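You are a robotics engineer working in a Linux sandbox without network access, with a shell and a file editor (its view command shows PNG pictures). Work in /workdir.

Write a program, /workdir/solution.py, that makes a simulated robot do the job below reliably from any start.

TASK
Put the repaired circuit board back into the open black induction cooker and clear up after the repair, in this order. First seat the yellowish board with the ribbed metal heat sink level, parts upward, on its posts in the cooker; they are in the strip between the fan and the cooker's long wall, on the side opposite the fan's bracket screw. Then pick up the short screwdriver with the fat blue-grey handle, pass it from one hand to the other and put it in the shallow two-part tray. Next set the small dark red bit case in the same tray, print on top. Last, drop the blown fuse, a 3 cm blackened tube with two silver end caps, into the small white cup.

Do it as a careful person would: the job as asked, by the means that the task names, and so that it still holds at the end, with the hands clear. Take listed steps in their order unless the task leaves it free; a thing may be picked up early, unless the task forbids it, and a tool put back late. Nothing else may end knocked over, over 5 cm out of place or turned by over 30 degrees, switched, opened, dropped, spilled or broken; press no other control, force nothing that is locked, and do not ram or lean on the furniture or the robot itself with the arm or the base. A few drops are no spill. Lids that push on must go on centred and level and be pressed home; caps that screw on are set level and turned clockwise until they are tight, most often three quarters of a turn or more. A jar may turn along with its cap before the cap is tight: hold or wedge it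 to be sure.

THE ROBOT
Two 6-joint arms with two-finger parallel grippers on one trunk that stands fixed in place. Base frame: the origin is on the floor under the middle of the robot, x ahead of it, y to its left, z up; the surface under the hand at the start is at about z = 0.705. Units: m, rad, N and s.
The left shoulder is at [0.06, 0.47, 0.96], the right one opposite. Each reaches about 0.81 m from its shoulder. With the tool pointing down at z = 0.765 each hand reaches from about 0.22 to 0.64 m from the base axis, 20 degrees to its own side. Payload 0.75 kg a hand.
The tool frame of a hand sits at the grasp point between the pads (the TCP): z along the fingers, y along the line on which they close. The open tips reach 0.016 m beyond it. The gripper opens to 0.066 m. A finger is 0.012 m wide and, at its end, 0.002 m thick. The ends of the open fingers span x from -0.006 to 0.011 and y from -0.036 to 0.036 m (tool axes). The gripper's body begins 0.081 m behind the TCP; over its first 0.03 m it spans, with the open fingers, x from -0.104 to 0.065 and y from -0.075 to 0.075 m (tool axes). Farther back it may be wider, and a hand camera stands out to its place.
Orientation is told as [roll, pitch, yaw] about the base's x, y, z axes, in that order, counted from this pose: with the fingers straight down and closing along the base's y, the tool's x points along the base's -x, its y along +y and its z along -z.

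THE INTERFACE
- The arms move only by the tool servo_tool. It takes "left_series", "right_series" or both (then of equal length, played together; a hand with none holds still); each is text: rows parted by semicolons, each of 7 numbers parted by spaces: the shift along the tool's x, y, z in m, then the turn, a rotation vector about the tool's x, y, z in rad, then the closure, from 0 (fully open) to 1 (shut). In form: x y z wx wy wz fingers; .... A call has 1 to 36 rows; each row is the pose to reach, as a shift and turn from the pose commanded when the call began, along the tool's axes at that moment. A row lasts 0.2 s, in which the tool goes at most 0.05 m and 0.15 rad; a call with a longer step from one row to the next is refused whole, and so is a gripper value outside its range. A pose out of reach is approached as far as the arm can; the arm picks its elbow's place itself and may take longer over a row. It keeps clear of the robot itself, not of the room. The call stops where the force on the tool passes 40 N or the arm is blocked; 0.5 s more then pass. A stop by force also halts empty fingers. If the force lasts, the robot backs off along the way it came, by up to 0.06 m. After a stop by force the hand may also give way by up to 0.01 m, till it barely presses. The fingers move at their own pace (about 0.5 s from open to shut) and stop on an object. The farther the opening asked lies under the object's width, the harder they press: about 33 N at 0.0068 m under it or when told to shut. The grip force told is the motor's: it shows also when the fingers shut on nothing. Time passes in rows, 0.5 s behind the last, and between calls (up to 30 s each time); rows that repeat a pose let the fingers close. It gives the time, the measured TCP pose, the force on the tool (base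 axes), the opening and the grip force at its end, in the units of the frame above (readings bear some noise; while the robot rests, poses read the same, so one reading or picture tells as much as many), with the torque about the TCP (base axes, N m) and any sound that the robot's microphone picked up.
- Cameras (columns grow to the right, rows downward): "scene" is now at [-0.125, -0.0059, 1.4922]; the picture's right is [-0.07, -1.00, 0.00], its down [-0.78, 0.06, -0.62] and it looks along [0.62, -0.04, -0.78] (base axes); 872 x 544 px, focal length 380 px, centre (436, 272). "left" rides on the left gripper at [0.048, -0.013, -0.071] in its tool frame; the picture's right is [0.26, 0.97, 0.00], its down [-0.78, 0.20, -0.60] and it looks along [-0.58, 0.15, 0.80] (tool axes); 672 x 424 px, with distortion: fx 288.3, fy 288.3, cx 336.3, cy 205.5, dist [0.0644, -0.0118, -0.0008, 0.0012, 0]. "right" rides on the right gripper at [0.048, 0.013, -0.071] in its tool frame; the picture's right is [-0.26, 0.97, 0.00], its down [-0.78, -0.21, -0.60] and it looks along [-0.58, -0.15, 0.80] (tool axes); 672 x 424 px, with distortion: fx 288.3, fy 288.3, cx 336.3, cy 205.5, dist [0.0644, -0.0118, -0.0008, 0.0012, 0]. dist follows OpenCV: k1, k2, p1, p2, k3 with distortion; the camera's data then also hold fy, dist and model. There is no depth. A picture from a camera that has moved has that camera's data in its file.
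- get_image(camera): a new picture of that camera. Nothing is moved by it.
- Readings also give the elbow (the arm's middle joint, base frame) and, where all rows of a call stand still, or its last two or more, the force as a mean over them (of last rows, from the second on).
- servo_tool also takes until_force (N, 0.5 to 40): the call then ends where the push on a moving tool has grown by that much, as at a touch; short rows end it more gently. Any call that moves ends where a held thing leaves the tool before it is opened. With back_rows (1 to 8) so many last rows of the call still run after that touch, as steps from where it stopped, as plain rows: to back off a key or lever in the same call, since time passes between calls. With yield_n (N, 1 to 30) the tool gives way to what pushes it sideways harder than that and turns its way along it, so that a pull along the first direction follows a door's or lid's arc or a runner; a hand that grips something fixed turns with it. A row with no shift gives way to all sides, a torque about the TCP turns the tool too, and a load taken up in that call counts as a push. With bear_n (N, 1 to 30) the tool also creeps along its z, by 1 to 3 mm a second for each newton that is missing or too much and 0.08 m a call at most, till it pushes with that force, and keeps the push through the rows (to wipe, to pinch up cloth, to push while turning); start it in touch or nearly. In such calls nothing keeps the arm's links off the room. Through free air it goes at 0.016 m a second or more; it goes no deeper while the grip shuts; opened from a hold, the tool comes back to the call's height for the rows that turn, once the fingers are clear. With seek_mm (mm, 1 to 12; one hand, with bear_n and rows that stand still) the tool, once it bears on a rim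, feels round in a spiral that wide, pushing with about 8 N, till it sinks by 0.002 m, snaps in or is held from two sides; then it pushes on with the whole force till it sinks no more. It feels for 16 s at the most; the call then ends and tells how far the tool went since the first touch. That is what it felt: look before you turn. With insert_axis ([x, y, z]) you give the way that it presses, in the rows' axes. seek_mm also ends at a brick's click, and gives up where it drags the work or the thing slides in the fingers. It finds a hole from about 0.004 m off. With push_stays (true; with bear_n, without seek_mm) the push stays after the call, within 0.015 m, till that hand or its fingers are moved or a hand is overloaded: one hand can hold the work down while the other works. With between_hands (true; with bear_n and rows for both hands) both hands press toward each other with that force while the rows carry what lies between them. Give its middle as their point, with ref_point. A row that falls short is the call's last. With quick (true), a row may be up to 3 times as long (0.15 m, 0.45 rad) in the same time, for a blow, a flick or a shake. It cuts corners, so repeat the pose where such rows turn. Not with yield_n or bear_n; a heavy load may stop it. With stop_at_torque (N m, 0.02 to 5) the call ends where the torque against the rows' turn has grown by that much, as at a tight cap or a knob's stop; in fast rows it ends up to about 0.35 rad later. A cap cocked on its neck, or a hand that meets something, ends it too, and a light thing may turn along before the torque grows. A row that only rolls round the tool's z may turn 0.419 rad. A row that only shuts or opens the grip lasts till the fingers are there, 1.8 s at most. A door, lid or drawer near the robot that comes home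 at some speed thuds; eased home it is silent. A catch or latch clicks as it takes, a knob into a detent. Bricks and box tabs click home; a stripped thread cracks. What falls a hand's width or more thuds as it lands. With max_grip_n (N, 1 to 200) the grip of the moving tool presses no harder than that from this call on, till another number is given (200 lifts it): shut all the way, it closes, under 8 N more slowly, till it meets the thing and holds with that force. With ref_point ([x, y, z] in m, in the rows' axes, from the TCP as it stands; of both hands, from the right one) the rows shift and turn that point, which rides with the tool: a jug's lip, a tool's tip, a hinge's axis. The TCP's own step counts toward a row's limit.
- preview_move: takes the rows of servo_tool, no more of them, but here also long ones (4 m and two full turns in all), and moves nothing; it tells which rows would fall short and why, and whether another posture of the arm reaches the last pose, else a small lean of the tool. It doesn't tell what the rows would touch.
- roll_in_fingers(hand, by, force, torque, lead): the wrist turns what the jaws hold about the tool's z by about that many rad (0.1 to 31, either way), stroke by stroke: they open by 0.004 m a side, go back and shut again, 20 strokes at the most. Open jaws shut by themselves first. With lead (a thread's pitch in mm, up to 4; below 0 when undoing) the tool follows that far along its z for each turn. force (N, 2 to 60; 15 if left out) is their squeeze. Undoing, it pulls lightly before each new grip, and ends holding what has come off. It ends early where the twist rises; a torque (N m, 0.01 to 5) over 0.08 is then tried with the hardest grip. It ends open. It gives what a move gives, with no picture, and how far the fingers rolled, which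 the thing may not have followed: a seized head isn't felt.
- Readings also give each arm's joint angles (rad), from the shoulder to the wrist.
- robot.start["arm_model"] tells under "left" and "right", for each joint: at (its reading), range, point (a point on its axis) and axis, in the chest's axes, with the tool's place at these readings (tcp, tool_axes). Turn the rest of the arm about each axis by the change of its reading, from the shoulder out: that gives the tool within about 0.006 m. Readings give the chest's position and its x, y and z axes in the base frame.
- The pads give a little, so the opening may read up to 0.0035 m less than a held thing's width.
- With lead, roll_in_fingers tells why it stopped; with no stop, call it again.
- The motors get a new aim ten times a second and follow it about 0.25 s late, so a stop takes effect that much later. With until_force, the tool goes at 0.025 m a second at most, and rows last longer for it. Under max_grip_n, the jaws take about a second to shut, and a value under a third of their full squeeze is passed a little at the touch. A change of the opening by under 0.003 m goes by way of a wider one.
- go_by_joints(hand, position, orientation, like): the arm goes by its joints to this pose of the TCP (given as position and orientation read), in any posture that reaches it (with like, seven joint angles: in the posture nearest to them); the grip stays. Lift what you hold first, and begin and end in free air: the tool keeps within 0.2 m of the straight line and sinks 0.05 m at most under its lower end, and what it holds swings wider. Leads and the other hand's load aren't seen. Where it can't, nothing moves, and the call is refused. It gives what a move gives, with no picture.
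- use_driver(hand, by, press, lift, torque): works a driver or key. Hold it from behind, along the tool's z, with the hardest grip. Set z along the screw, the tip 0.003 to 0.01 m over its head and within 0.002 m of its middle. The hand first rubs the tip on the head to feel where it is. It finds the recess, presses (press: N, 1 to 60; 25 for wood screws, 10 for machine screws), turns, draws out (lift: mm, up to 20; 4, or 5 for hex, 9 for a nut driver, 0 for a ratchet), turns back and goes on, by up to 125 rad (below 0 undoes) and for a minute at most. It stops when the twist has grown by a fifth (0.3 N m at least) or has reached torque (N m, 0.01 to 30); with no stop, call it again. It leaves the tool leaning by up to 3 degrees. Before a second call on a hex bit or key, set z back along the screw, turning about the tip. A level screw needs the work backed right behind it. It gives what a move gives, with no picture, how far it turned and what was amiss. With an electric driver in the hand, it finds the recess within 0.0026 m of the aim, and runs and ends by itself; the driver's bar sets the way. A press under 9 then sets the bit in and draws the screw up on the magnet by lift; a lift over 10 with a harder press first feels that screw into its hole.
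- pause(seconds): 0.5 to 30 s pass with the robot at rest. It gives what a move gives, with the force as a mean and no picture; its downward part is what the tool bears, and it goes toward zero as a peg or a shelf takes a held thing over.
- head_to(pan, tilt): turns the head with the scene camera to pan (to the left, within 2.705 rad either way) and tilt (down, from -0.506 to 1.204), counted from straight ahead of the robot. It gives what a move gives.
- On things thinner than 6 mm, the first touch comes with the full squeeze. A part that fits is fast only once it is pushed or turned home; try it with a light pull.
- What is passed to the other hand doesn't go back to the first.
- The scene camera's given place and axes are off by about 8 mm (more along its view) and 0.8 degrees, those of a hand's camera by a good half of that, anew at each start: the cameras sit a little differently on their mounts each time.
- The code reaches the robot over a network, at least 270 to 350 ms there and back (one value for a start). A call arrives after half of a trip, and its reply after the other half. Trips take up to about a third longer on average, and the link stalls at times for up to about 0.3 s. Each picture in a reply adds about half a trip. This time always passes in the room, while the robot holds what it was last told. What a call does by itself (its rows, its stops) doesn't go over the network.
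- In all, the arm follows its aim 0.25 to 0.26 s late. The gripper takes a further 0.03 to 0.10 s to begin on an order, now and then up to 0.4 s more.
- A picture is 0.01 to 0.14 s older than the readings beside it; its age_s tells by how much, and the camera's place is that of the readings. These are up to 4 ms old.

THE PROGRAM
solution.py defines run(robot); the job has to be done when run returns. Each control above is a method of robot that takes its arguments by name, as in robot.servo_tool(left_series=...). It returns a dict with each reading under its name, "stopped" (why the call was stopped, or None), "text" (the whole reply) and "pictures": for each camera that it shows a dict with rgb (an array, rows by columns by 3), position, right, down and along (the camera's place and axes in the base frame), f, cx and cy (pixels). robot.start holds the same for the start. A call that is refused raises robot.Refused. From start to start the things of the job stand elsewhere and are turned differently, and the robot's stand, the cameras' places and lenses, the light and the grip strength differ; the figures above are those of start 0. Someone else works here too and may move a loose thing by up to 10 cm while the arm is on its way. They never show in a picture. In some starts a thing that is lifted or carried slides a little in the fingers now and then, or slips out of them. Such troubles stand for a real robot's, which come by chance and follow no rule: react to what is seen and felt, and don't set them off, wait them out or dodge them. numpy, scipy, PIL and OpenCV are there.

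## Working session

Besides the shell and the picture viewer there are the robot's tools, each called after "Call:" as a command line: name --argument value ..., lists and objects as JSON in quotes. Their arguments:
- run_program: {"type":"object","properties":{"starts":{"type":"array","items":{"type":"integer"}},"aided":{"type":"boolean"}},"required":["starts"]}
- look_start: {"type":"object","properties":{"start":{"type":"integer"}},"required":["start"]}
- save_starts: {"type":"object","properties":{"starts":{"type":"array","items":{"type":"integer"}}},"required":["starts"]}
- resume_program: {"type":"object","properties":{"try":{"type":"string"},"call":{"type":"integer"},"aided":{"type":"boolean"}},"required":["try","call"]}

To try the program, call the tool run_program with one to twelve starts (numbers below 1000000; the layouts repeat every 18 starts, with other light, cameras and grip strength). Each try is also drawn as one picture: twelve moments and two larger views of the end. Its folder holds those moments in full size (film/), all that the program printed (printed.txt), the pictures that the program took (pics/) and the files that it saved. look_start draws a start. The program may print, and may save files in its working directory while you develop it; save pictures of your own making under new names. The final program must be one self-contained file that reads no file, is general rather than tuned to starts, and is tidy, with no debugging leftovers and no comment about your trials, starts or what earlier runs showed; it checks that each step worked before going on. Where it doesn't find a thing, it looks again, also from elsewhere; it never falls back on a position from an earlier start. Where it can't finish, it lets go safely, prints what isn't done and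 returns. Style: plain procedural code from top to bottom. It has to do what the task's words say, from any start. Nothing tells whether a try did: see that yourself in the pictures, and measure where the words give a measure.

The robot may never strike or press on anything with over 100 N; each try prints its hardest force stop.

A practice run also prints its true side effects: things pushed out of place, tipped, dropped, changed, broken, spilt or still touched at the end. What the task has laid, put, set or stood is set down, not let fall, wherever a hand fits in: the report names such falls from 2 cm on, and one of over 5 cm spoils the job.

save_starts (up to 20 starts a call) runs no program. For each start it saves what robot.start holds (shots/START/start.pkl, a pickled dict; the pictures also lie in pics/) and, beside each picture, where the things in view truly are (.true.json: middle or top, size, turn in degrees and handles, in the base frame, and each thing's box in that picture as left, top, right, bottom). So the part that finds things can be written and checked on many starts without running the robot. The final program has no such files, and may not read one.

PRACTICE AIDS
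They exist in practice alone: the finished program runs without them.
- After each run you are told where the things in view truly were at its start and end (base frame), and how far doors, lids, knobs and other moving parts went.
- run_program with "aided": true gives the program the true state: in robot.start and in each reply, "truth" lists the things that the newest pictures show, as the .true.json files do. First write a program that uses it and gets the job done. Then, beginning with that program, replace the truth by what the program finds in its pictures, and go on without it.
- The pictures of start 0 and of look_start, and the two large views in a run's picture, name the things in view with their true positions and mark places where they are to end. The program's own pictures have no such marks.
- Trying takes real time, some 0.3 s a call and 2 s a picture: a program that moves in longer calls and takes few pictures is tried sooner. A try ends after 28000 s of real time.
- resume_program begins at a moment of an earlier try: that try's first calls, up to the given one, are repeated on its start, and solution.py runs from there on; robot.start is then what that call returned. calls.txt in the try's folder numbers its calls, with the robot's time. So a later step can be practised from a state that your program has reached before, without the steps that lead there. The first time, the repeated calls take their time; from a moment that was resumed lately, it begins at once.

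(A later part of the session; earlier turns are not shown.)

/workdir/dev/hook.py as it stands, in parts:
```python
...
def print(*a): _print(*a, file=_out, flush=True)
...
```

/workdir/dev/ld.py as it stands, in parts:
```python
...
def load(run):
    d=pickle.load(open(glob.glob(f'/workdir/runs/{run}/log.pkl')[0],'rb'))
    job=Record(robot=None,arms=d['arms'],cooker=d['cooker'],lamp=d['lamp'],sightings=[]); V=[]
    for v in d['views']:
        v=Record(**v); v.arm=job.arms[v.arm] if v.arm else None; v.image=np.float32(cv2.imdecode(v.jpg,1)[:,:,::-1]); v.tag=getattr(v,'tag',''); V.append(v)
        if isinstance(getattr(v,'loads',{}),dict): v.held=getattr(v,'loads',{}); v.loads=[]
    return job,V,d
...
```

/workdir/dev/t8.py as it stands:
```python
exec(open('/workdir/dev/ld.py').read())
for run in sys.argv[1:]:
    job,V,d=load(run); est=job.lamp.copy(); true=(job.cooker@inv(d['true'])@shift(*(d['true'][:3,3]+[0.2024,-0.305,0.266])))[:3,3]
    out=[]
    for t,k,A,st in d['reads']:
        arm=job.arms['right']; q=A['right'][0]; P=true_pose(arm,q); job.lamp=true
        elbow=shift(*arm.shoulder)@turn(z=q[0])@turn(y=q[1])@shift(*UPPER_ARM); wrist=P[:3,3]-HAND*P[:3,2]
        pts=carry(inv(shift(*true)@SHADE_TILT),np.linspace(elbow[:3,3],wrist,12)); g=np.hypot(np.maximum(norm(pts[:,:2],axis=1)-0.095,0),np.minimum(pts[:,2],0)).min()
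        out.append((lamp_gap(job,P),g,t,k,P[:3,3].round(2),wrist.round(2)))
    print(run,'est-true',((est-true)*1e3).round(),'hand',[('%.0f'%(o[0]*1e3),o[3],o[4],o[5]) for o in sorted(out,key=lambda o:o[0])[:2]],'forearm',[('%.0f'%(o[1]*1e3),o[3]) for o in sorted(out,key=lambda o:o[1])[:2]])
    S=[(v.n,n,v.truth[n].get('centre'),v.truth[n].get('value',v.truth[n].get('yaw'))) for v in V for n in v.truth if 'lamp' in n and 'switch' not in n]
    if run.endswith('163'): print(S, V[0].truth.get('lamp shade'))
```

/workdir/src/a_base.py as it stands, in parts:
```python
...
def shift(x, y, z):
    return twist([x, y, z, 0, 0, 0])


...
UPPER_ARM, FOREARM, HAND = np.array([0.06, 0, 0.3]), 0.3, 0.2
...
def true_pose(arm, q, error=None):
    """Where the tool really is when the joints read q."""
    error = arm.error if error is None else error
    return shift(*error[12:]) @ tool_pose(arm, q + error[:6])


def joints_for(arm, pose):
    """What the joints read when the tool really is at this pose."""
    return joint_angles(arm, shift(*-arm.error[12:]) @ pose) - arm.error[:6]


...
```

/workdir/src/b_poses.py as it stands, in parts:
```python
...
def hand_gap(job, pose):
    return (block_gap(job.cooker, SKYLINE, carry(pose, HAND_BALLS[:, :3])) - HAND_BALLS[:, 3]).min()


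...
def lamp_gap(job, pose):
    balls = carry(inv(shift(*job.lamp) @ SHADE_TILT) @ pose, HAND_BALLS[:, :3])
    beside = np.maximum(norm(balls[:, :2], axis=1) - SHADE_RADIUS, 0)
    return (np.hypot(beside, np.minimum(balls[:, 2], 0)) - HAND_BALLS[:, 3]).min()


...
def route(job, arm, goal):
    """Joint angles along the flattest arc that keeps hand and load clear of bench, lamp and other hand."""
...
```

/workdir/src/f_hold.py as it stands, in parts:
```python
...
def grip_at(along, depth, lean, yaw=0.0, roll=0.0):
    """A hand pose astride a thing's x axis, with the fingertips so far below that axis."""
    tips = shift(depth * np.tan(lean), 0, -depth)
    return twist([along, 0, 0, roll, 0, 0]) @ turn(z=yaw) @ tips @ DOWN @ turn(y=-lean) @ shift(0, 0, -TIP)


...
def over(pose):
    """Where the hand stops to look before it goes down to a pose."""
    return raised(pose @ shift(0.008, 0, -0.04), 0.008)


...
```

```bash
cd /workdir; python dev/rep.py 015; cat dev/ld.py dev/s3.py dev/dry.py
```

```text
### 162 L0 NOT DONE dropping the fuse into the cup | 
   
   !faults {'scrr': 10, 'fus': 13} {'board': [95.0, -4.0], 'screwdriver': [-62.0, -3.0], 'bit case': [-1.0, 82.0], 'fuse': [48.0, -66.0]}
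   | | bo:68 
   !FAKE board v17
   c12FAIL@17 
   !Another go at seating the board: the board is no longer where it was.
   bo:65 c56 Hr26.8 bo:75 | tr:67 sc:55 
   !FAKE screwdriver v31
   c6FAIL@31 
   !Another go at passing the screwdriver into the tray: the screwdriver is no longer where it was.
   tr:67 sc:28 sc:50 c48 Hl17.2 Hr19.2 
   !SLIP ('screwdriver', 'right') v39 [0.317 0.012 0.82 ]
   
   !Another go at passing the screwdriver into the tray: the screwdriver slipped out of the right hand.
   
   !MOVED stubby screwdriver v38-39 [-0.055 -0.142  0.001] yaw 164 tilt 15
   sc:44 tr:66 c46 Hr17.3 
   !Another go at passing the screwdriver into the tray: the screwdriver slipped out of the right hand.
   
   !MOVED stubby screwdriver v43-44 [0.003 0.006 0.001] yaw 13 tilt 6
   
   !MOVED fan bracket screw v43-44 [0.002 0.003 0.   ] yaw 0 tilt 0
   sc:40 tr:67 c39 Hr18.0 (held@49 -22.6 -1.8 6.4) 
   !MOVED blackened fuse v48-49 [-0.001 -0.007 -0.001] yaw 3 tilt 13
   c36 sc:57 tr:62 c60 Hr18.9 c58 sc:46 | bi:59 
   !FAKE bit case v60
   tr:61 
   !MOVED cooker fan rotor v48-62 [ 0.003 -0.003  0.   ] yaw 0 tilt None
   
   !MOVED fan bracket screw v48-62 [ 0.002 -0.003  0.   ] yaw 0 tilt 0
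   c5FAIL@62 
   !Another go at setting the bit case in the tray: the bit case is no longer where it was.
   bi:66 tr:60 c52 Hr29.0 c53 bi:52 | cu:55 fu:63 
   !FAKE fuse v75
   c16FAIL@75 
   !Another go at dropping the fuse into the cup: the fuse is no longer where it was.
   cu:55 empty empty empty fu:60 c61 Hl5.0 
   !SLIP ('fuse', '') v82 [0.557 0.18  0.794]
   
   !Another go at dropping the fuse into the cup: the fuse slipped out of the left hand.
   
   !MOVED blackened fuse v81-82 [ 0.171  0.057 -0.006] yaw 193 tilt 45
   cu:55 empty empty empty fu:35 
   !MOVED power adapter v88-89 [ 0.075 -0.002  0.   ] yaw 0 tilt 0
   fu:13 fu:31 fu:16 fu:17 fu:36 fu:36 fu:13 
   !MOVED film capacitor v86-105 [ 0.023 -0.004 -0.001] yaw 127 tilt 27
   fu:22 
   !MOVED film capacitor v105-108 [-0.023  0.004  0.001] yaw -127 tilt 0
   fu:27 fu:20 fu:28 fu:41 fu:22 fu:26 
   !Not done: dropping the fuse into the cup, because the fuse was not found.
   | |  t1390
### 163 L1 
   
   !faults {'scrl': 53, 'scrr': 9} {'board': [38.0, 75.0], 'screwdriver': [-5.0, -51.0], 'cup': [19.0, -30.0], 'tray': [-85.0, -28.0]}
   | | bo:75 
   !FAKE board v17
   c5FAIL@17 
   !Another go at seating the board: the board is no longer where it was.
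   bo:64 c58 Hl26.6 (feel@21 0.63: 0.4 2.9 0.4|0.0) bo:78 | tr:79 sc:53 
   !FAKE screwdriver v31
   c2FAIL@31 
   !Another go at passing the screwdriver into the tray: the screwdriver is no longer where it was.
   tr:76 sc:55 c55 Hl17.1 Hr19.3 
   !FAKE tray v37
   
   !SLIP ('screwdriver', 'right') v37 [ 0.326 -0.067  0.763]
   
   !Another go at passing the screwdriver into the tray: the screwdriver slipped out of the right hand.
   
   !MOVED stubby screwdriver v36-37 [-0.028 -0.398 -0.003] yaw 108 tilt 177
   sc:79 tr:70 c86 Hr19.1 (held@42 -3.7 -2.0 1.2) c56 sc:29 sc:36 sc:49 | bi:71 tr:74 c64 Hr29.0 c51 bi:66 | cu:60 
   !FAKE cup v59
   fu:65 c63 Hl5.2 
   !MOVED film capacitor v58-62 [ 0.023 -0.004 -0.001] yaw 127 tilt 27
   
   !confirm cup v62 -0.01 [19.5 -31.4 -1.1 0 t0] -> [19.5 -31.4 -1.1 0 t0] FAILED
   cu:58 c61 
   !MOVED film capacitor v62-66 [-0.023  0.004  0.001] yaw -127 tilt 0
   cu:60 in |  t752
### 164 L2 NOT DONE passing the screwdriver into the tray | 
   
   !faults {'boa': 15, 'bit': 10, 'fus': 19} {'screwdriver': [-13.0, 18.0], 'bit case': [-18.0, 98.0], 'fuse': [-61.0, -5.0], 'tray': [-58.0, 41.0]}
   | | bo:74 c57 Hr26.6 
   !SLIP ('board', '') v18 [0.526 0.004 0.773]
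   
   !Another go at seating the board: the board slipped out of the right hand.
   
   !MOVED cooker circuit board v17-18 [ 0.04   0.039 -0.028] yaw 23 tilt 0
   bo:68 c57 Hr26.5 (held@21 -1.7 0.4 4.2) (feel@21 0.57: -0.6 3.0 -1.7|0.4) (feel@23 0.63: 0.2 1.6 1.5|3.4) (held@24 -4.2 -0.0 -3.9) (feel@24 0.52: -0.3 3.0 0.1|0.2) bo:61 bo:71 c67 Hr26.8 (feel@46 0.57: -0.4 0.2 2.6|4.7) (feel@48 0.62: 0.2 -0.9 -1.3|-3.4) bo:73 | tr:71 sc:49 
   !FAKE screwdriver v55
   
   !Not done: passing the screwdriver into the tray, because the left hand cannot reach the screwdriver.
   | | bi:74 
   !FAKE bit case v57
   tr:71 
   !confirm bit case v59 -0.00 [-15.9 99.5 1.8 0 t0] -> [-15.9 99.5 1.8 0 t0] FAILED
   
   !Another go at setting the bit case in the tray: the bit case is no longer where it was.
   bi:64 tr:73 c73 Hr29.0 
   !FAKE tray v65
   
   !SLIP ('bit case', '') v65 [ 0.471 -0.189  0.767]
   
   !Another go at setting the bit case in the tray: the bit case slipped out of the right hand.
   
   !MOVED dark red bit case v64-65 [ 0.15  -0.021  0.022] yaw -6 tilt 0
   bi:62 tr:69 c60 Hr28.9 c57 bi:46 | cu:56 fu:54 
   !FAKE fuse v77
   c6FAIL@77 
   !Another go at dropping the fuse into the cup: the fuse is no longer where it was.
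   cu:57 empty empty empty fu:60 c55 Hl5.1 (held@84 -3.7 -1.6 -0.9) c59 
   !SLIP ('fuse', '') v85 [0.642 0.183 0.774]
   
   !Another go at dropping the fuse into the cup: the fuse slipped out of the left hand.
   cu:55 in |  t847
### 166 L4 
   
   !faults {'fus': 17} {'board': [-66.0, -38.0], 'screwdriver': [59.0, -46.0]}
   | | bo:68 
   !FAKE board v17
   c0FAIL@17 
   !Another go at seating the board: the board is no longer where it was.
   bo:68 c59 Hr26.8 bo:73 | tr:73 sc:55 
   !FAKE screwdriver v31
   c7FAIL@31 
   !Another go at passing the screwdriver into the tray: the screwdriver is no longer where it was.
   tr:74 sc:56 c47 Hl17.3 Hr19.3 (held@37 5.5 2.6 5.6) c59 sc:48 | bi:67 tr:64 c59 Hr29.7 c40 bi:52 | cu:55 fu:74 c64 Hl5.2 c56 
   !SLIP ('fuse', '') v54 [0.639 0.182 0.787]
   
   !Another go at dropping the fuse into the cup: the fuse slipped out of the left hand.
   cu:61 in |  t671
### 168 L6 
   
   !faults {'scrl': 60, 'fus': 11} {}
   | | bo:74 c59 Hr26.6 bo:76 | tr:69 sc:52 c51 Hl17.3 Hr18.7 c34 sc:48 | bi:71 tr:66 c68 Hr29.0 c55 bi:60 | cu:54 fu:63 c60 Hl5.1 
   !SLIP ('fuse', '') v45 [0.596 0.138 0.782]
   
   !Another go at dropping the fuse into the cup: the fuse slipped out of the left hand.
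   
   !MOVED blackened fuse v44-45 [ 0.119  0.059 -0.003] yaw 67 tilt 45
   cu:61 empty empty empty fu:65 c67 Hl4.2 c53 cu:61 empty in |  t610
### 170 L8 
   
   !faults {'scrl': 59, 'bit': 27} {'screwdriver': [6.0, -16.0], 'bit case': [42.0, -55.0], 'fuse': [-16.0, -21.0]}
   | | bo:75 c61 Hl26.9 bo:75 | tr:86 sc:59 
   !FAKE screwdriver v28
   c22FAIL@28 
   !Another go at passing the screwdriver into the tray: the screwdriver is no longer where it was.
   tr:80 sc:57 c52 Hl17.1 Hr18.9 c69 sc:63 | bi:81 
   !FAKE bit case v39
   tr:75 c1FAIL@41 
   !Another go at setting the bit case in the tray: the bit case is no longer where it was.
   bi:73 tr:74 c77 Hr29.1 c51 bi:70 | cu:65 fu:64 
   !FAKE fuse v54
   c0FAIL@54 
   !Another go at dropping the fuse into the cup: the fuse is no longer where it was.
   cu:65 empty empty empty fu:69 c61 Hl4.9 c62 cu:65 in |  t680
### 171 L9 
   
   !faults {'scrr': 21} {'screwdriver': [30.0, 3.0], 'fuse': [58.0, 35.0]}
   | | bo:66 c62 Hr26.7 bo:75 | tr:65 sc:55 
   !FAKE screwdriver v28
   c1FAIL@28 
   !Another go at passing the screwdriver into the tray: the screwdriver is no longer where it was.
   tr:72 sc:52 c47 Hl17.3 
   !Another go at passing the screwdriver into the tray: the screwdriver slipped out of the left hand.
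   
   !MOVED stubby screwdriver v33-34 [-0.018 -0.032  0.   ] yaw -1 tilt 45
   tr:71 sc:57 sc+:41 c39 Hl16.7 Hr19.3 
   !SLIP ('screwdriver', 'right') v39 [ 0.515 -0.28   0.764]
   
   !Another go at passing the screwdriver into the tray: the screwdriver slipped out of the right hand.
   
   !MOVED stubby screwdriver v38-39 [ 0.135 -0.422  0.   ] yaw 0 tilt 90
   sc:29 sc+:41 | bi:76 tr:68 c77 Hr28.9 c53 bi:58 | cu:55 fu:61 
   !FAKE fuse v53
   c1FAIL@53 
   !Another go at dropping the fuse into the cup: the fuse is no longer where it was.
   cu:56 empty empty 
   !MOVED film capacitor v49-56 [ 0.023 -0.004 -0.001] yaw 127 tilt 27
   empty fu:69 fu+:42 c50 Hl5.1 
   !MOVED film capacitor v56-60 [-0.023  0.004  0.001] yaw -127 tilt 0
   c54 cu:58 empty empty 
   !MOVED film capacitor v61-63 [ 0.023 -0.004 -0.001] yaw 127 tilt 27
   in |  t683
### 175 L13 NOT DONE passing the screwdriver into the tray | 
   
   !faults {'scrr': 9, 'bit': 9, 'fus': 9} {'screwdriver': [-75.0, -8.0], 'bit case': [-23.0, -80.0], 'fuse': [-82.0, 19.0], 'cup': [60.0, 42.0], 'tray': 
   | | bo:71 c61 Hl26.4 bo:80 | tr:72 sc:54 
   !FAKE screwdriver v28
   c6FAIL@28 
   !Another go at passing the screwdriver into the tray: the screwdriver is no longer where it was.
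   tr:71 sc:45 c58 Hl17.4 Hr19.1 
   !SLIP ('screwdriver', 'right') v34 [0.314 0.056 0.849]
   
   !Another go at passing the screwdriver into the tray: the screwdriver slipped out of the right hand.
   
   !MOVED stubby screwdriver v33-34 [-0.036 -0.302  0.   ] yaw -71 tilt 177
   sc:31 sc:35 sc:15 sc:37 sc:29 sc:37 sc:27 sc:17 sc:42 tr:71 c27FAIL@58 
   !Another go at passing the screwdriver into the tray: the screwdriver is no longer where it was.
   sc:35 sc:26 sc:34 sc:33 sc:34 sc:29 sc:33 sc:23 sc:39 sc:37 sc:24 sc:27 
   !Not done: passing the screwdriver into the tray, because the screwdriver was not found.
   | | bi:75 
   !FAKE bit case v99
   tr:73 c3FAIL@101 
   !Another go at setting the bit case in the tray: the bit case is no longer where it was.
   bi:64 tr:72 c55 Hr29.0 
   !FAKE tray v107
   
   !SLIP ('bit case', '') v107 [ 0.325 -0.165  0.762]
   
   !Another go at setting the bit case in the tray: the bit case slipped out of the right hand.
   
   !MOVED dark red bit case v106-107 [ 0.044 -0.005  0.   ] yaw 27 tilt 0
   bi:75 tr:68 c66 Hr28.6 c58 bi:48 | cu:56 
   !FAKE cup v117
   fu:66 
   !FAKE fuse v119
   c12FAIL@119 
   !Another go at dropping the fuse into the cup: the fuse is no longer where it was.
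   cu:56 empty empty 
   !MOVED film capacitor v115-122 [ 0.023 -0.004 -0.001] yaw 127 tilt 27
   empty fu:55 c62 Hl5.0 
   !SLIP ('fuse', '') v126 [0.478 0.204 0.779]
   
   !Another go at dropping the fuse into the cup: the fuse slipped out of the left hand.
   
   !MOVED blackened fuse v125-126 [ 0.101  0.044 -0.005] yaw 22 tilt 90
   
   !MOVED film capacitor v122-126 [-0.023  0.004  0.001] yaw -127 tilt 0
   cu:60 empty empty 
   !MOVED film capacitor v126-128 [ 0.023 -0.004 -0.001] yaw 127 tilt 27
   empty 
   !MOVED parts washing cup v128-129 [0.004 0.03  0.   ] yaw -4 tilt 0
   fu:67 c60 Hl4.3 c1FAIL@132 cu:62 
   !MOVED film capacitor v132-135 [-0.023  0.004  0.001] yaw -127 tilt 0
   c54 cu:59 in |  t1480
import glob,pickle,sys,os,time
exec(''.join(open(f).read() for f in sorted(glob.glob('/workdir/src/[a-y]_*.py'))))
np.set_printoptions(precision=2,suppress=True,linewidth=200)
def load(run):
    d=pickle.load(open(glob.glob(f'/workdir/runs/{run}/log.pkl')[0],'rb'))
    job=Record(robot=None,arms=d['arms'],cooker=d['cooker'],lamp=d['lamp'],sightings=[]); V=[]
    for v in d['views']:
        v=Record(**v); v.arm=job.arms[v.arm] if v.arm else None; v.image=np.float32(cv2.imdecode(v.jpg,1)[:,:,::-1]); v.tag=getattr(v,'tag',''); V.append(v)
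        if isinstance(getattr(v,'loads',{}),dict): v.held=getattr(v,'loads',{}); v.loads=[]
    return job,V,d
def reaim(job,v):
    v.hands=[(job.arms[h],q,o) for h,(q,o) in v.state.items()]
    aim_view(v)
def bgr(v,g=1): return np.ascontiguousarray(np.uint8(255*(np.clip(v.image if hasattr(v,'image') else v,0,255)/255)**g)[:,:,::-1])
def tile(ims,cols,path='/workdir/dev/v.png',scale=1):
    ims=list(ims); H=max(i.shape[0] for i in ims); W=max(i.shape[1] for i in ims)
    ims=[cv2.copyMakeBorder(i,0,H-i.shape[0],0,W-i.shape[1],0) for i in ims]
    while len(ims)%cols: ims.append(0*ims[0])
    out=np.vstack([np.hstack(ims[i:i+cols]) for i in range(0,len(ims),cols)])
    cv2.imwrite(path,cv2.resize(out,None,fx=scale,fy=scale,interpolation=cv2.INTER_AREA if scale<1 else cv2.INTER_CUBIC))
def label(im,t): cv2.putText(im,str(t),(3,16),0,0.55,(0,255,255),2); return im
def loadcal(name):
    d=pickle.load(open(f'/workdir/dev/cal_{name}.pkl','rb'))
    job=Record(robot=None,arms=d['arms'],cooker=d['cooker'],lamp=d['lamp'],sightings=[]); V=[]
    for v in d['views']:
        v=Record(**v); v.arm=job.arms[v.arm] if v.arm else None; v.image=np.float32(cv2.imdecode(v.jpg,1)[:,:,::-1]); v.tag=getattr(v,'tag',''); v.loads=[]; reaim(job,v); V.append(v)
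    return job,V,d
def rect(v,pose,hx,hy,cell,g=0.7,grid=0.01):
    xs=np.arange(-hx,hx,cell); ys=np.arange(hy,-hy,-cell); x,y=np.meshgrid(xs,ys)
    im=bgr(cv2.remap(v.image,np.float32(project(v,carry(pose,np.dstack([x,y,0*x])))),None,cv2.INTER_CUBIC),g)
    if grid:
        for a in np.arange(-20,21)*grid:
            if abs(a)<hx: cv2.putText(im,'%d'%round(a*1e3),(int((a+hx)/cell)-8,im.shape[0]-3),0,0.35,(0,255,255))
            for b in np.arange(-20,21)*grid:
                if abs(a)<hx and abs(b)<hy: cv2.drawMarker(im,(int(round((a+hx)/cell)),int(round((hy-b)/cell))),(0,255,0),cv2.MARKER_CROSS,3)
    return im
def tpose(job,d,n,dz=0):
    t=d['truth'][n]; return job.cooker@inv(d['true'])@shift(*t['centre'])@turn(z=np.radians(t['yaw']))@shift(0,0,dz)
exec(open('/workdir/dev/ld.py').read())
# usage: s3.py cols crop(x0,y0,x1,y1) scale run:idx,idx ...
cols=int(sys.argv[1]); x0,y0,x1,y1=eval(sys.argv[2]); sc=float(sys.argv[3]); ims=[]
for a in sys.argv[4:]:
    r,idx=a.split(':'); job,V,d=load(r)
    ims+=[label(cv2.resize(bgr(V[k],0.8)[y0:y1,x0:x1],None,fx=sc,fy=sc,interpolation=cv2.INTER_CUBIC if sc>1 else cv2.INTER_AREA),'%s %d'%(r.split('start')[1],k)) for k in eval(idx+',') if k<len(V)]
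tile(ims,cols)
"""kinematic dry run on the true places of all layouts"""
exec(open('/workdir/dev/ld.py').read())
import json
class Refused(Exception): pass
class Bot:
    Refused=Refused
def dry(s,lamp_dx=0):
    global job,T,send,take_view,sight,confirm,calibrate,feel_board,find_cooker,clutter,shows_print,fuse_in_cup,fits_near,log
    bot=Bot(); bot.start=pickle.load(open(f'/workdir/shots/{s}/start.pkl','rb')); T={}
    for f in glob.glob(f'/workdir/shots/{s}/pics/*.true.json'):
        for t in json.load(open(f))['things']: T[t['name']]=t
    c=np.array(T['cooker circuit board']['centre'])-[0.048,-0.113,0]; ck=shift(c[0]+.0046,c[1],.735)@turn(z=.035)
    P=lambda n,dz: shift(*T[n]['centre'])@shift(0,0,dz)@turn(z=np.radians(T[n]['yaw']))
    W={'tray':P('sorting tray',0.011),'cup':P('parts washing cup',0.025),'board':P('cooker circuit board',-.0117),'bit case':P('dark red bit case',0.008),
       'screwdriver':shift(c[0]-0.026,c[1]+0.134,0.717)@turn(z=np.radians(-88)),'fuse':shift(c[0]-0.02,c[1]+0.055,0.716)@turn(z=-1.5)@turn(y=-0.3)}
    log=Record(rows=0,worst={},tag='',out='%2d'%s,views=0); held={}
    def note(k,v):
        if v<log.worst.get(k,(9,''))[0]: log.worst[k]=(v,log.tag)
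    def send(job,arm,poses,**o):
        trav=any(f.name=='travel' for f in __import__('traceback').extract_stack()[-3:])
        for i,p in enumerate(poses):
            if not o: arm.q=joint_angles(arm,p); arm.q=arm.q+arm.sag*0
            h=where(arm); log.rows+=1
            if trav and 0<i<len(poses)-1: note('tip',tip_gap(job,arm,h))
            note('hand',hand_gap(job,h)); note('lamp',lamp_gap(job,h)); note('elbow',arm.q[2]/10); note('apart',hands_apart(h,where(other(job,arm))))
            if arm.load and arm.load.thing is not SCREWDRIVER: note('-'+arm.load.thing.name[:4],0.705-carry(h@arm.load.pose,arm.load.thing.points)[:,2].min())
        log.rows+=4; arm.command=poses[-1]; arm.opening=(1-arm.closure)*0.066
        if arm.load: W[arm.load.thing.name]=where(arm)@arm.load.pose; arm.opening=arm.load.least_opening+0.005
    def take_view(job,arm=None,of_load=False):
        log.views+=1; return Record(pose=where(arm)@arm.mount) if arm else None
    def sight(job,arm,thing,place,yaws):
        log.tag='look '+thing.name; p=W[thing.name]; a=look_at(job,arm,p[:3,3],look_distance(thing),yaws[0]); b=look_at(job,arm,p[:3,3],look_distance(thing),yaws[1],earlier=a); job.views=[a,b]
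        note('par',angle_between(a.pose[:3,3]-p[:3,3],b.pose[:3,3]-p[:3,3])/10); log.tag=thing.name
        return p if thing in(BOARD,FUSE) else shift(*p[:3,3])@turn(z=heading(p[:3,0]))
    def confirm(*a): log.views+=1; return True
    def calibrate(*a): return 3
    def feel_board(*a): log.views+=1
    def fits_near(job,thing,*a): return [(1,W[thing.name])]
    def find_cooker(job):
        for a in job.arms.values(): park(job,a)
        job.lamp=np.r_[c[:2]+[0.207+lamp_dx,-0.305],1.001]; job.scene=None; log.tag='survey'; return ck
    def clutter(views,plane,half,bg):
        g=plane_grid(plane,half,CELL); l=carry(inv(W['screwdriver']),g); return (abs(l[...,0])<0.044)&(norm(l[...,1:],axis=2)<0.012)
    def shows_print(job): return True
    def fuse_in_cup(job,arm):
        cup=W['cup'][:3,3]; v=look_at(job,arm,cup,0.17,-2.6*arm.side,steep=True); log.out+=' steep %.2f'%angle_between(v.pose[:3,3]-cup,np.array([0,0,1.])); return True
    job=set_up(bot); job.board_arm=job.arms['right']
    for a in job.arms.values(): a.sag*=0
    for step,name in [(get_bearings,'b')]+STEPS: see_through(job,step,name)
    print(log.out,'| %.0fs %dv'%(log.rows*0.2,log.views),' '.join('%s %.0f(%s)'%(k,v*1e3,t[:9]) for k,(v,t) in log.worst.items()),flush=True)
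JOINT_PLAY*=0; JOINT_SAG*=0
_th,_sd=take_hold,set_down
def take_hold(job,arm,thing,grip,resting):
    global set_fingers
    sf=set_fingers; set_fingers=lambda job,arm,*a,**k:(setattr(arm,'opening',grip_width(thing,grip)),setattr(arm,'closure',1))
    _th(job,arm,thing,grip,resting); set_fingers=sf; log.out+=' %s:%s%.2f'%(thing.name[:2],arm.name[0],tilt_of(where(arm)@DOWN))
def set_down(job,arm,goal):
    p=inv(job.last_seen['tray'])@goal@arm.load.pose; log.out+='[%.0f %.0f y%.0f t%.2f]'%(*p[:2,3]*1e3,np.degrees(heading(p[:3,0])),tilt_of(goal@DOWN)); _sd(job,arm,goal)
for s in eval(sys.argv[1]): dry(s,float(sys.argv[2]))
```

View /workdir/runs/015_start163/film/09_527s.png

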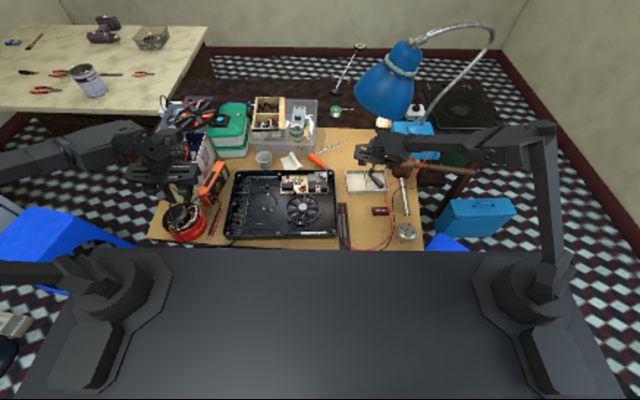

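```bash
cd /workdir; python dev/t8.py 015_start163; cat > dev/t9.py <<'E'
exec(open('/workdir/dev/ld.py').read())
job,V,d=load('015_start163'); true=(job.cooker@inv(d['true'])@shift(*(d['true'][:3,3]+[0.2024,-0.305,0.266])))[:3,3]; job.lamp=true
print(true)
for t,k,A,st in d['reads']:
    if 41<=k<=52:
        arm=job.arms['right']; q=A['right'][0]; P=true_pose(arm,q)
        print('%.0f'%t,k,q,P[:3,3]*100,(P[:3,3]-HAND*P[:3,2])*100,'%.0f'%(lamp_gap(job,P)*1e3),A['right'][1])
E
python dev/t9.py
```

```text
015_start163 est-true [-24.  -8.   2.] hand [('19', 45, array([ 0.5 , -0.19,  0.81]), array([ 0.42, -0.16,  0.99])), ('23', 51, array([ 0.44, -0.15,  0.85]), array([ 0.41, -0.09,  1.04]))] forearm [('89', 43), ('89', 55)]
[(19, 'clamp meter jaw lever', [0.707, 0.078, 0.795], None), (26, 'clamp meter jaw lever', [0.707, 0.078, 0.795], None), (44, 'blue bench lamp', [0.709, -0.379, 0.949], -90.0), (46, 'blue bench lamp', [0.709, -0.378, 0.949], -91.0), (62, 'clamp meter jaw lever', [0.707, 0.078, 0.795], None), (62, 'clamp meter dial', [0.751, 0.099, 0.811], None), (62, 'clamp meter', [0.749, 0.1, 0.794], -92.0), (63, 'clamp meter jaw lever', [0.707, 0.078, 0.795], None), (65, 'clamp meter jaw lever', [0.707, 0.078, 0.795], None)] None
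[ 0.6  -0.17  1.  ]
457 41 [0.89 0.57 1.76 0.04 0.85 0.55] [ 31.87 -14.07  77.48] [ 32.79 -13.55  97.46] 138 [-10.0, -12.1, 2.4]
461 42 [0.89 0.57 1.75 0.04 0.86 0.55] [ 31.75 -14.    77.47] [ 32.78 -13.43  97.44] 139 [-10.1, -11.1, 3.4]
462 42 [0.89 0.62 1.73 0.05 0.82 0.54] [ 32.12 -13.79  75.58] [ 33.21 -13.26  95.54] 139 [-9.0, -10.7, 6.1]
463 42 [0.88 0.67 1.73 0.06 0.77 0.52] [ 32.22 -13.6   73.62] [ 33.33 -13.32  93.58] 144 [-7.3, -7.1, 6.1]
464 42 [0.88 0.67 1.73 0.06 0.78 0.52] [ 32.24 -13.76  73.56] [ 33.36 -13.36  93.52] 144 [2.0, 2.3, 3.2]
466 42 [0.88 0.7  1.73 0.05 0.75 0.53] [ 32.1  -13.78  72.47] [ 33.18 -13.37  92.44] 149 [4.7, 2.2, 5.6]
468 42 [0.88 0.7  1.74 0.06 0.74 0.52] [ 32.   -13.81  72.4 ] [ 33.14 -13.46  92.36] 150 [1.7, 2.9, 7.1]
470 42 [0.88 0.59 1.75 0.06 0.85 0.53] [ 31.83 -13.94  76.88] [ 33.11 -13.52  96.84] 136 [9.1, 11.1, -10.3]
477 42 [ 0.75  0.81  1.35 -0.48  1.1   0.41] [ 47.37 -19.5   77.29] [ 42.72 -12.27  95.35] 57 [-15.2, -13.3, 3.0]
480 43 [ 0.71  0.87  1.31 -0.49  1.08  0.38] [ 49.28 -20.4   75.79] [ 44.58 -13.24  93.86] 50 [-15.8, -12.0, 4.7]
482 43 [ 0.71  0.91  1.3  -0.51  1.05  0.41] [ 49.32 -20.48  73.63] [ 44.54 -13.2   91.64] 66 [-11.5, -10.4, 5.8]
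483 43 [ 0.72  0.92  1.3  -0.51  1.04  0.42] [ 49.16 -20.56  73.42] [ 44.42 -13.2   91.4 ] 69 [4.8, 3.9, 2.9]
484 43 [ 0.72  0.93  1.29 -0.51  1.03  0.42] [ 49.27 -20.34  72.75] [ 44.47 -13.1   90.77] 74 [-5.2, -6.4, 5.9]
487 43 [ 0.71  0.93  1.29 -0.5   1.04  0.42] [ 49.31 -20.33  72.89] [ 44.59 -13.12  90.94] 72 [1.2, 0.5, 1.3]
489 43 [ 0.74  0.89  1.28 -0.49  1.1   0.41] [ 48.43 -19.49  75.03] [ 43.92 -11.98  93.01] 64 [1.0, -0.1, -8.6]
490 43 [ 0.74  0.88  1.28 -0.48  1.09  0.41] [ 48.57 -19.25  75.36] [ 43.9  -12.    93.41] 61 [17.5, 15.5, -9.3]
492 43 [ 0.74  0.82  1.3  -0.47  1.13  0.38] [ 48.53 -19.23  78.32] [ 43.77 -12.06  96.37] 44 [13.3, 12.5, -9.6]
494 43 [ 0.74  0.82  1.3  -0.47  1.13  0.38] [ 48.45 -19.32  78.37] [ 43.75 -12.13  96.43] 44 [12.0, 9.3, -7.9]
496 43 [ 0.74  0.55  1.65 -0.4   0.85  0.88] [ 44.76 -19.72  81.83] [ 38.94 -16.74 100.73] 24 [12.5, 13.5, -5.9]
509 44 [ 0.06  0.77  1.15  0.35  1.06 -1.38] [ 61.73 -37.53  83.88] [ 58.97 -43.5  102.77] 35 [-22.6, -1.3, 0.6]
526 45 [ 0.71  0.66  1.53 -0.58  0.77  1.28] [ 50.41 -18.65  80.86] [ 41.64 -15.91  98.63] 19 [-13.5, -11.3, 3.3]
540 46 [ 0.17  0.77  1.11  0.15  1.08 -0.59] [ 61.51 -34.81  84.23] [ 58.71 -37.78 103.81] 29 [-23.4, -4.0, 1.1]
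554 47 [ 0.79  0.79  1.12 -0.22  1.21  0.75] [ 46.64 -11.5   82.91] [ 43.4   -8.55 102.43] 45 [-17.7, -16.9, 1.0]
569 48 [ 0.49  0.46  1.81 -0.    0.53 -0.8 ] [ 48.25 -24.17  82.12] [ 42.4  -27.17 101.01] 34 [-13.9, -6.2, 4.9]
588 49 [0.69 0.34 1.93 0.01 0.85 0.57] [ 35.58 -22.28  82.83] [ 35.45 -22.34 102.83] 59 [-10.8, -10.8, 1.2]
594 50 [ 0.63  0.37  1.88  0.01  0.87 -0.67] [ 37.76 -23.47  82.83] [ 37.69 -23.48 102.83] 83 [-13.7, -7.4, 1.0]
600 51 [ 0.82  0.72  1.21 -0.31  1.34  0.79] [ 44.47 -14.62  85.42] [ 41.49  -8.71 104.3 ] 23 [-14.5, -17.7, 0.5]
607 52 [ 0.73  0.36  1.92 -0.54  0.58  0.15] [ 43.28 -20.75  84.47] [ 34.57 -20.82 102.47] 61 [-11.4, -9.2, 2.5]
```

```bash
cd /workdir; python dev/s3.py 3 "(0,0,672,424)" 0.75 015_start163:43,44,45,46,47,48; grep -n "fit scr" runs/015_start163/dev.txt | tail -14; cat > dev/t9.py <<'E'
exec(open('/workdir/dev/ld.py').read())
job,V,d=load('015_start163'); true=(job.cooker@inv(d['true'])@shift(*(d['true'][:3,3]+[0.2024,-0.305,0.266])))[:3,3]; est=job.lamp.copy()
job.seated=True; arm=job.arms['right']; arm.opening=0.066
for a,b in [(43,44),(44,45),(45,46),(46,47),(47,48)]:
    arm.q=V[a].q; job.lamp=est
    path=route(job,arm,true_pose(arm,V[b].q)); job.lamp=true
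    print(a,b,[int(lamp_gap(job,true_pose(arm,q))*1e3) for q in path])
for n,t in d['truth'].items():
    if 'lamp' in n: print(n,t)
E
python dev/t9.py
```

```text
80: fit screwdriver [44] 0.21 0.20 [-33.4 -30.1 4.7 -144 t177]
81: fit screwdriver [43, 44] 0.22 [-35.5 -14.6 -0.4 171 t177]
82: fit screwdriver [45] 0.42 0.37 [145.6 -94.4 3.8 -24 t177]
83: fit screwdriver [46] 0.36 [155.9 -101.9 3.5 -22 t177]
84: fit screwdriver [45, 46] 0.36 [153.5 -99.6 -1.2 -22 t177]
85: fit screwdriver [46] 0.19 [24.1 22.6 1.3 10 t177]
86: fit screwdriver [45, 46] 0.30 [-4.2 4.9 5.4 5 t177]
87: fit screwdriver [46] 0.24 0.23 [0.1 -2.3 2.1 -171 t177]
88: fit screwdriver [45, 46] 0.31 [-22.9 -16.5 3.2 -167 t177]
89: fit screwdriver [47] 0.52 0.31 [-4.0 2.2 3.7 4 t177]
90: fit screwdriver [48] 0.47 0.47 [-3.7 -2.3 3.8 -0 t177]
91: fit screwdriver [47, 48] 0.49 [-2.4 -0.1 0.4 -1 t177]
92: fit screwdriver [48] 0.34 [-27.8 -16.6 3.0 177 t177]
93: fit screwdriver [47, 48] 0.33 [-27.7 -16.4 2.8 177 t177]
43 44 [31, 37, 39, 39, 38, 36, 34, 31, 27, 24, 20, 16, 11, 8, 5, 4, 6, 12, 19, 25, 34]
44 45 [26, 21, 16, 11, 9, 9, 10, 11, 13, 15, 17, 19, 20, 22, 23, 23, 24, 24, 23, 23, 22, 20, 19, 18, 18]
45 46 [17, 16, 16, 16, 15, 13, 12, 10, 7, 5, 2, 0, -1, -1, 0, 4, 12, 19, 29]
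46 47 [15, 3, -8, -15, -14, -7, 0, 6, 13, 19, 25, 31, 37, 42, 44, 44]
47 48 [46, 48, 50, 52, 53, 53, 53, 53, 52, 50, 48, 46, 42, 34]
clamp meter jaw lever {'name': 'clamp meter jaw lever', 'centre': [0.707, 0.078, 0.795], 'handles': [[0.741, 0.063, 0.795]], 'moves': 'turns', 'axis': [0.0, 0.0, 1.0], 'pivot': [0.707, 0.08, 0.795], 'now': -0.0, 'shut_open': [0.0, 24.0]}
lamp switch {'name': 'lamp switch', 'centre': [0.67, -0.333, 0.75], 'handles': [[0.67, -0.333, 0.754]], 'moves': 'slides', 'axis': [-0.01, -1.0, 0.0], 'now': 0.008, 'shut_open': [0.0, 0.008]}
blue bench lamp {'name': 'blue bench lamp', 'centre': [0.709, -0.378, 0.949], 'size': [0.33, 0.237, 0.487], 'yaw': -91.0, 'tilt': 0, 'foot_top_z': [0.705, 1.192]}
clamp meter dial {'name': 'clamp meter dial', 'centre': [0.751, 0.099, 0.811], 'handles': [[0.751, 0.099, 0.814]], 'moves': 'turns', 'axis': [0.0, 0.0, -1.0], 'pivot': [0.751, 0.099, 0.808], 'now': 0.0, 'shut_open': [0.0, 120.0]}
clamp meter {'name': 'clamp meter', 'centre': [0.749, 0.1, 0.794], 'size': [0.052, 0.166, 0.028], 'yaw': -92.0, 'tilt': 0, 'foot_top_z': [0.78, 0.808]}
```

View /workdir/dev/v.png

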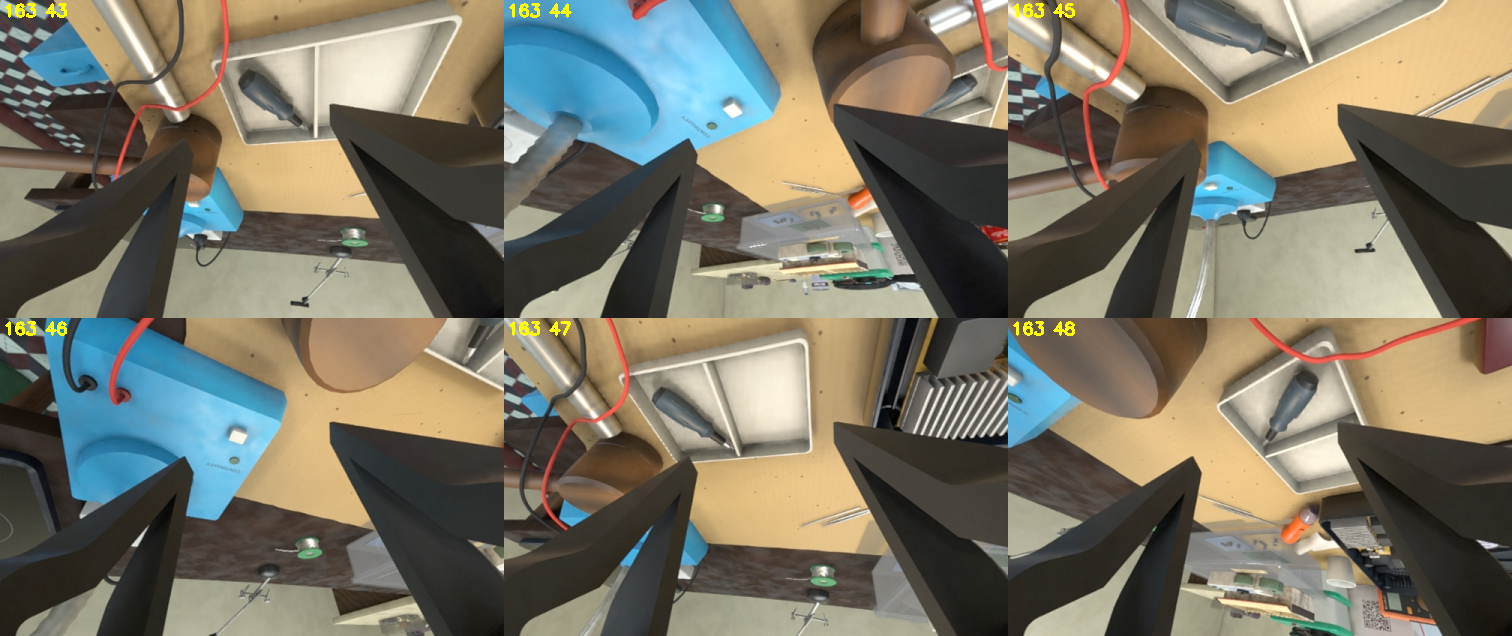

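```bash
cd /workdir; sed -n 66,82p runs/015_start163/dev.txt; cat > dev/t9.py <<'E'
exec(open('/workdir/dev/ld.py').read())
job,V,d=load('015_start163')
for n in d['notes']:
    if n[0]=='fit' and n[1]=='screwdriver' and n[2][0] in (43,45): print(n[2],n[3][:3,3],n[4],[(round(s,2),p[:3,3].round(3).tolist()) for s,p in n[5]])
E
python dev/t9.py; cat dev/g2.py; cat dev/ed.py
```

```text
 fit screwdriver [37, 38] 0.40 [-30.6 -9.1 6.5 -180 t177]
 fit tray [39] 0.75 [-0.7 -0.1 -1.2 -0 t0]
 fit tray [40] 0.68 [-1.8 0.3 -1.2 0 t0]
 fit tray [39, 40] 0.70 [-2.0 -0.0 -0.5 -0 t0]
 confirm screwdriver v41 0.86 [-1.7 0.4 1.2 -1 t177] -> [-2.2 0.3 1.2 -0 t177] 
 hold r screwdriver v42 open 19.1 lean 0.06
 place screwdriver 29 4 -5 yaw 120 roll -0.45 pitch 0.00 lean 0.00
  held r screwdriver v42 true-mine (tool) -3.7 -2.0 1.2 yaw 34/33 tilt 154/25
 confirm tray v42 0.56 [-2.0 -0.0 -0.5 -0 t0] -> [-1.4 -0.3 -0.5 -0 t0] 
 fit screwdriver [43] 0.40 0.37 [123.6 -96.3 6.8 128 t177]
 fit screwdriver [44] 0.30 0.21 [145.0 -95.5 4.9 148 t177]
 fit screwdriver [43, 44] 0.29 [134.6 -101.0 -0.0 129 t177]
 fit screwdriver [44] 0.26 0.18 [-17.0 14.1 2.6 30 t177]
 fit screwdriver [43, 44] 0.34 [-12.4 4.4 12.5 1 t177]
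 fit screwdriver [44] 0.21 0.20 [-33.4 -30.1 4.7 -144 t177]
 fit screwdriver [43, 44] 0.22 [-35.5 -14.6 -0.4 171 t177]
 fit screwdriver [45] 0.42 0.37 [145.6 -94.4 3.8 -24 t177]
[43] [ 0.51 -0.2   0.72] 0.12 [(np.float64(0.4), [0.639, -0.293, 0.724]), (np.float64(0.37), [0.512, -0.197, 0.719]), (np.float64(0.34), [0.491, -0.215, 0.72])]
[43, 44] [ 0.66 -0.3   0.72] 0.006 [(np.float64(0.29), [0.65, -0.298, 0.717])]
[43, 44] [ 0.5  -0.2   0.73] 0.006 [(np.float64(0.34), [0.503, -0.193, 0.729])]
[43, 44] [ 0.48 -0.22  0.72] 0.006 [(np.float64(0.22), [0.48, -0.212, 0.717])]
[45] [ 0.58 -0.2   0.72] 0.12 [(np.float64(0.42), [0.661, -0.291, 0.721]), (np.float64(0.37), [0.512, -0.197, 0.719]), (np.float64(0.35), [0.49, -0.216, 0.72]), (np.float64(0.27), [0.634, -0.292, 0.721]), (np.float64(0.21), [0.549, -0.211, 0.719])]
[45, 46] [ 0.67 -0.3   0.72] 0.006 [(np.float64(0.36), [0.669, -0.296, 0.716])]
[45, 46] [ 0.53 -0.19  0.72] 0.006 [(np.float64(0.3), [0.511, -0.192, 0.722])]
[45, 46] [ 0.5  -0.21  0.72] 0.006 [(np.float64(0.31), [0.492, -0.213, 0.72])]
exec(open('/workdir/dev/g0.py').read())
def zoom(v,th,P,size=480,k=1.2):
    c=project(v,carry(P,th.points)); lo,hi=c.min(0),c.max(0); m=(lo+hi)/2; sc=size/(hi-lo).max()/k
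    M=np.float32([[sc,0,size/2-sc*m[0]],[0,sc,size/2-sc*m[1]]]); im=cv2.warpAffine(bgr(v,0.7),M,(size,size),flags=cv2.INTER_CUBIC)
    for p in th.shapes[:th.sharp]:
        uv=project(v,carry(P,p)); cv2.polylines(im,[cv2.convexHull(np.int32((uv@M[:,:2].T+M[:,2])*16))],True,(0,255,0),1,cv2.LINE_AA,4)
    return im
if __name__=='__main__' and len(sys.argv)>1:
    ims=[]
    for a in sys.argv[1:]:
        r,name,idx=a.split(':'); job,V,d=load(r); th=[t for n,t in TH.items() if name in n][0]
        ims+=[label(zoom(V[k],th,tv(d,V[k],th.name)),k) for k in eval(idx+',')]
    tile(ims,3)
def sub(f,a,b,n=1):
    f='/workdir/'+f; s=open(f).read(); assert s.count(a)>=1,(f,a); open(f,'w').write(s.replace(a,b) if n==0 else s.replace(a,b,n))
def cut(f,a,b,new):
    f='/workdir/'+f; s=open(f).read(); i=s.index(a); j=s.index(b,i+1) if b else len(s); open(f,'w').write(s[:i]+new+s[j:])
```

```bash
cd /workdir; cat > dev/t9.py <<'E'
exec(open('/workdir/dev/ld.py').read())
job,V,d=load('015_start164'); job.last_seen={k:v for k,v in d['last'].items()}
arm=job.arms['left']; P=job.last_seen['screwdriver']; print(inv(job.cooker)@P, job.cooker[:3,3])
for lean in [0,0.15,0.3,0.45,0.6]:
  for roll in [-0.45,0,0.45]:
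    h=P@grip_at(0.006,0.0075,lean,0,roll); print(lean,roll,joints_for(arm,h),'%.0f %.0f'%(hand_gap(job,h)*1e3,hand_gap(job,over(h))*1e3))
job,V,d=load('015_start171')
for t,k,A,st in d['reads']:
    if 33<=k<=34: q=A['left'][0]; P=true_pose(job.arms['left'],q); print('%.1f'%t,k,P[:3,3]*100,'%.1f'%(A['left'][3]*1e3),A['left'][4],A['left'][1],st)
E
python dev/t9.py; python dev/s3.py 3 "(0,0,672,424)" 0.75 015_start175:34,35,58 015_start162:87,88,90
```

```text
[[-0.06  1.    0.   -0.04]
 [-1.   -0.06  0.01  0.15]
 [ 0.01 -0.    1.   -0.02]
 [ 0.    0.    0.    1.  ]] [0.45 0.08 0.73]
0 -0.45 [-0.5   0.9   1.37 -0.22  1.28  1.21] 2 38
0 0 [-0.6   0.67  1.79 -0.02  0.68  1.02] 8 51
0 0.45 [-0.74  0.59  2.1   1.24  0.29 -0.32] -2 37
0.15 -0.45 [-0.44  0.87  1.45 -0.35  1.2   1.32] -13 28
0.15 0 [-0.53  0.64  1.86 -0.27  0.57  1.29] -5 41
0.15 0.45 [-0.66  0.57  2.17  2.02  0.13 -1.02] -14 24
0.3 -0.45 [-0.39  0.85  1.53 -0.5   1.13  1.44] -23 15
0.3 0 [-0.47  0.64  1.92 -0.59  0.53  1.64] -15 28
0.3 0.45 [-0.58  0.58  2.22 -2.91  0.2  -2.3 ] -23 12
0.45 -0.45 [-0.33  0.85  1.59 -0.66  1.09  1.59] -34 -4
0.45 0 [-0.4   0.65  1.96 -0.92  0.55  2.01] -28 4
0.45 0.45 [-0.49  0.61  2.24 -2.48  0.38 -2.63] -34 3
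0.6 -0.45 [-0.28  0.86  1.65 -0.82  1.08  1.74] -47 -28
0.6 0 [-0.33  0.69  1.99 -1.19  0.63  2.31] -41 -14
0.6 0.45 [-0.4   0.65  2.24 -2.28  0.56 -2.72] -47 -13
318.3 33 [42.79 16.47 77.2 ] 66.1 0.0 [-11.9, 10.6, 4.4] None
321.5 34 [42.94 16.31 77.11] 30.8 0.0 [-4.2, 4.1, 4.6] None
322.7 34 [42.59 15.9  75.49] 30.8 0.1 [-10.1, 10.1, 5.7] None
324.1 34 [42.67 15.96 73.34] 30.8 0.1 [-12.6, 9.7, 5.9] None
325.1 34 [42.67 16.05 73.28] 30.8 0.0 [14.3, -11.1, -8.9] None
326.1 34 [42.65 15.96 73.51] 30.8 0.1 [14.5, -10.7, -10.1] None
327.7 34 [42.59 15.96 72.53] 30.8 0.0 [-12.9, 10.6, 5.4] None
329.9 34 [42.67 15.91 72.53] 17.3 33.4 [-9.1, 8.3, 5.3] None
332.4 34 [42.58 15.82 73.43] 17.3 32.3 [12.3, -10.3, -9.2] None
334.0 34 [42.53 13.76 73.99] 17.3 33.5 [-13.5, 11.5, 4.3] None
336.5 34 [42.54 13.75 79.34] 0.2 25.4 [4.0, -3.6, 1.3] stopped in row 6 (left hand): the held thing left the tool; the commanded pose is now the measured one
340.1 34 [25.18 34.09 96.13] 0.2 25.9 [9.5, -7.0, 1.5] None
342.8 34 [25.06 34.21 96.08] 0.2 26.6 [9.2, -6.1, 0.1] None
```

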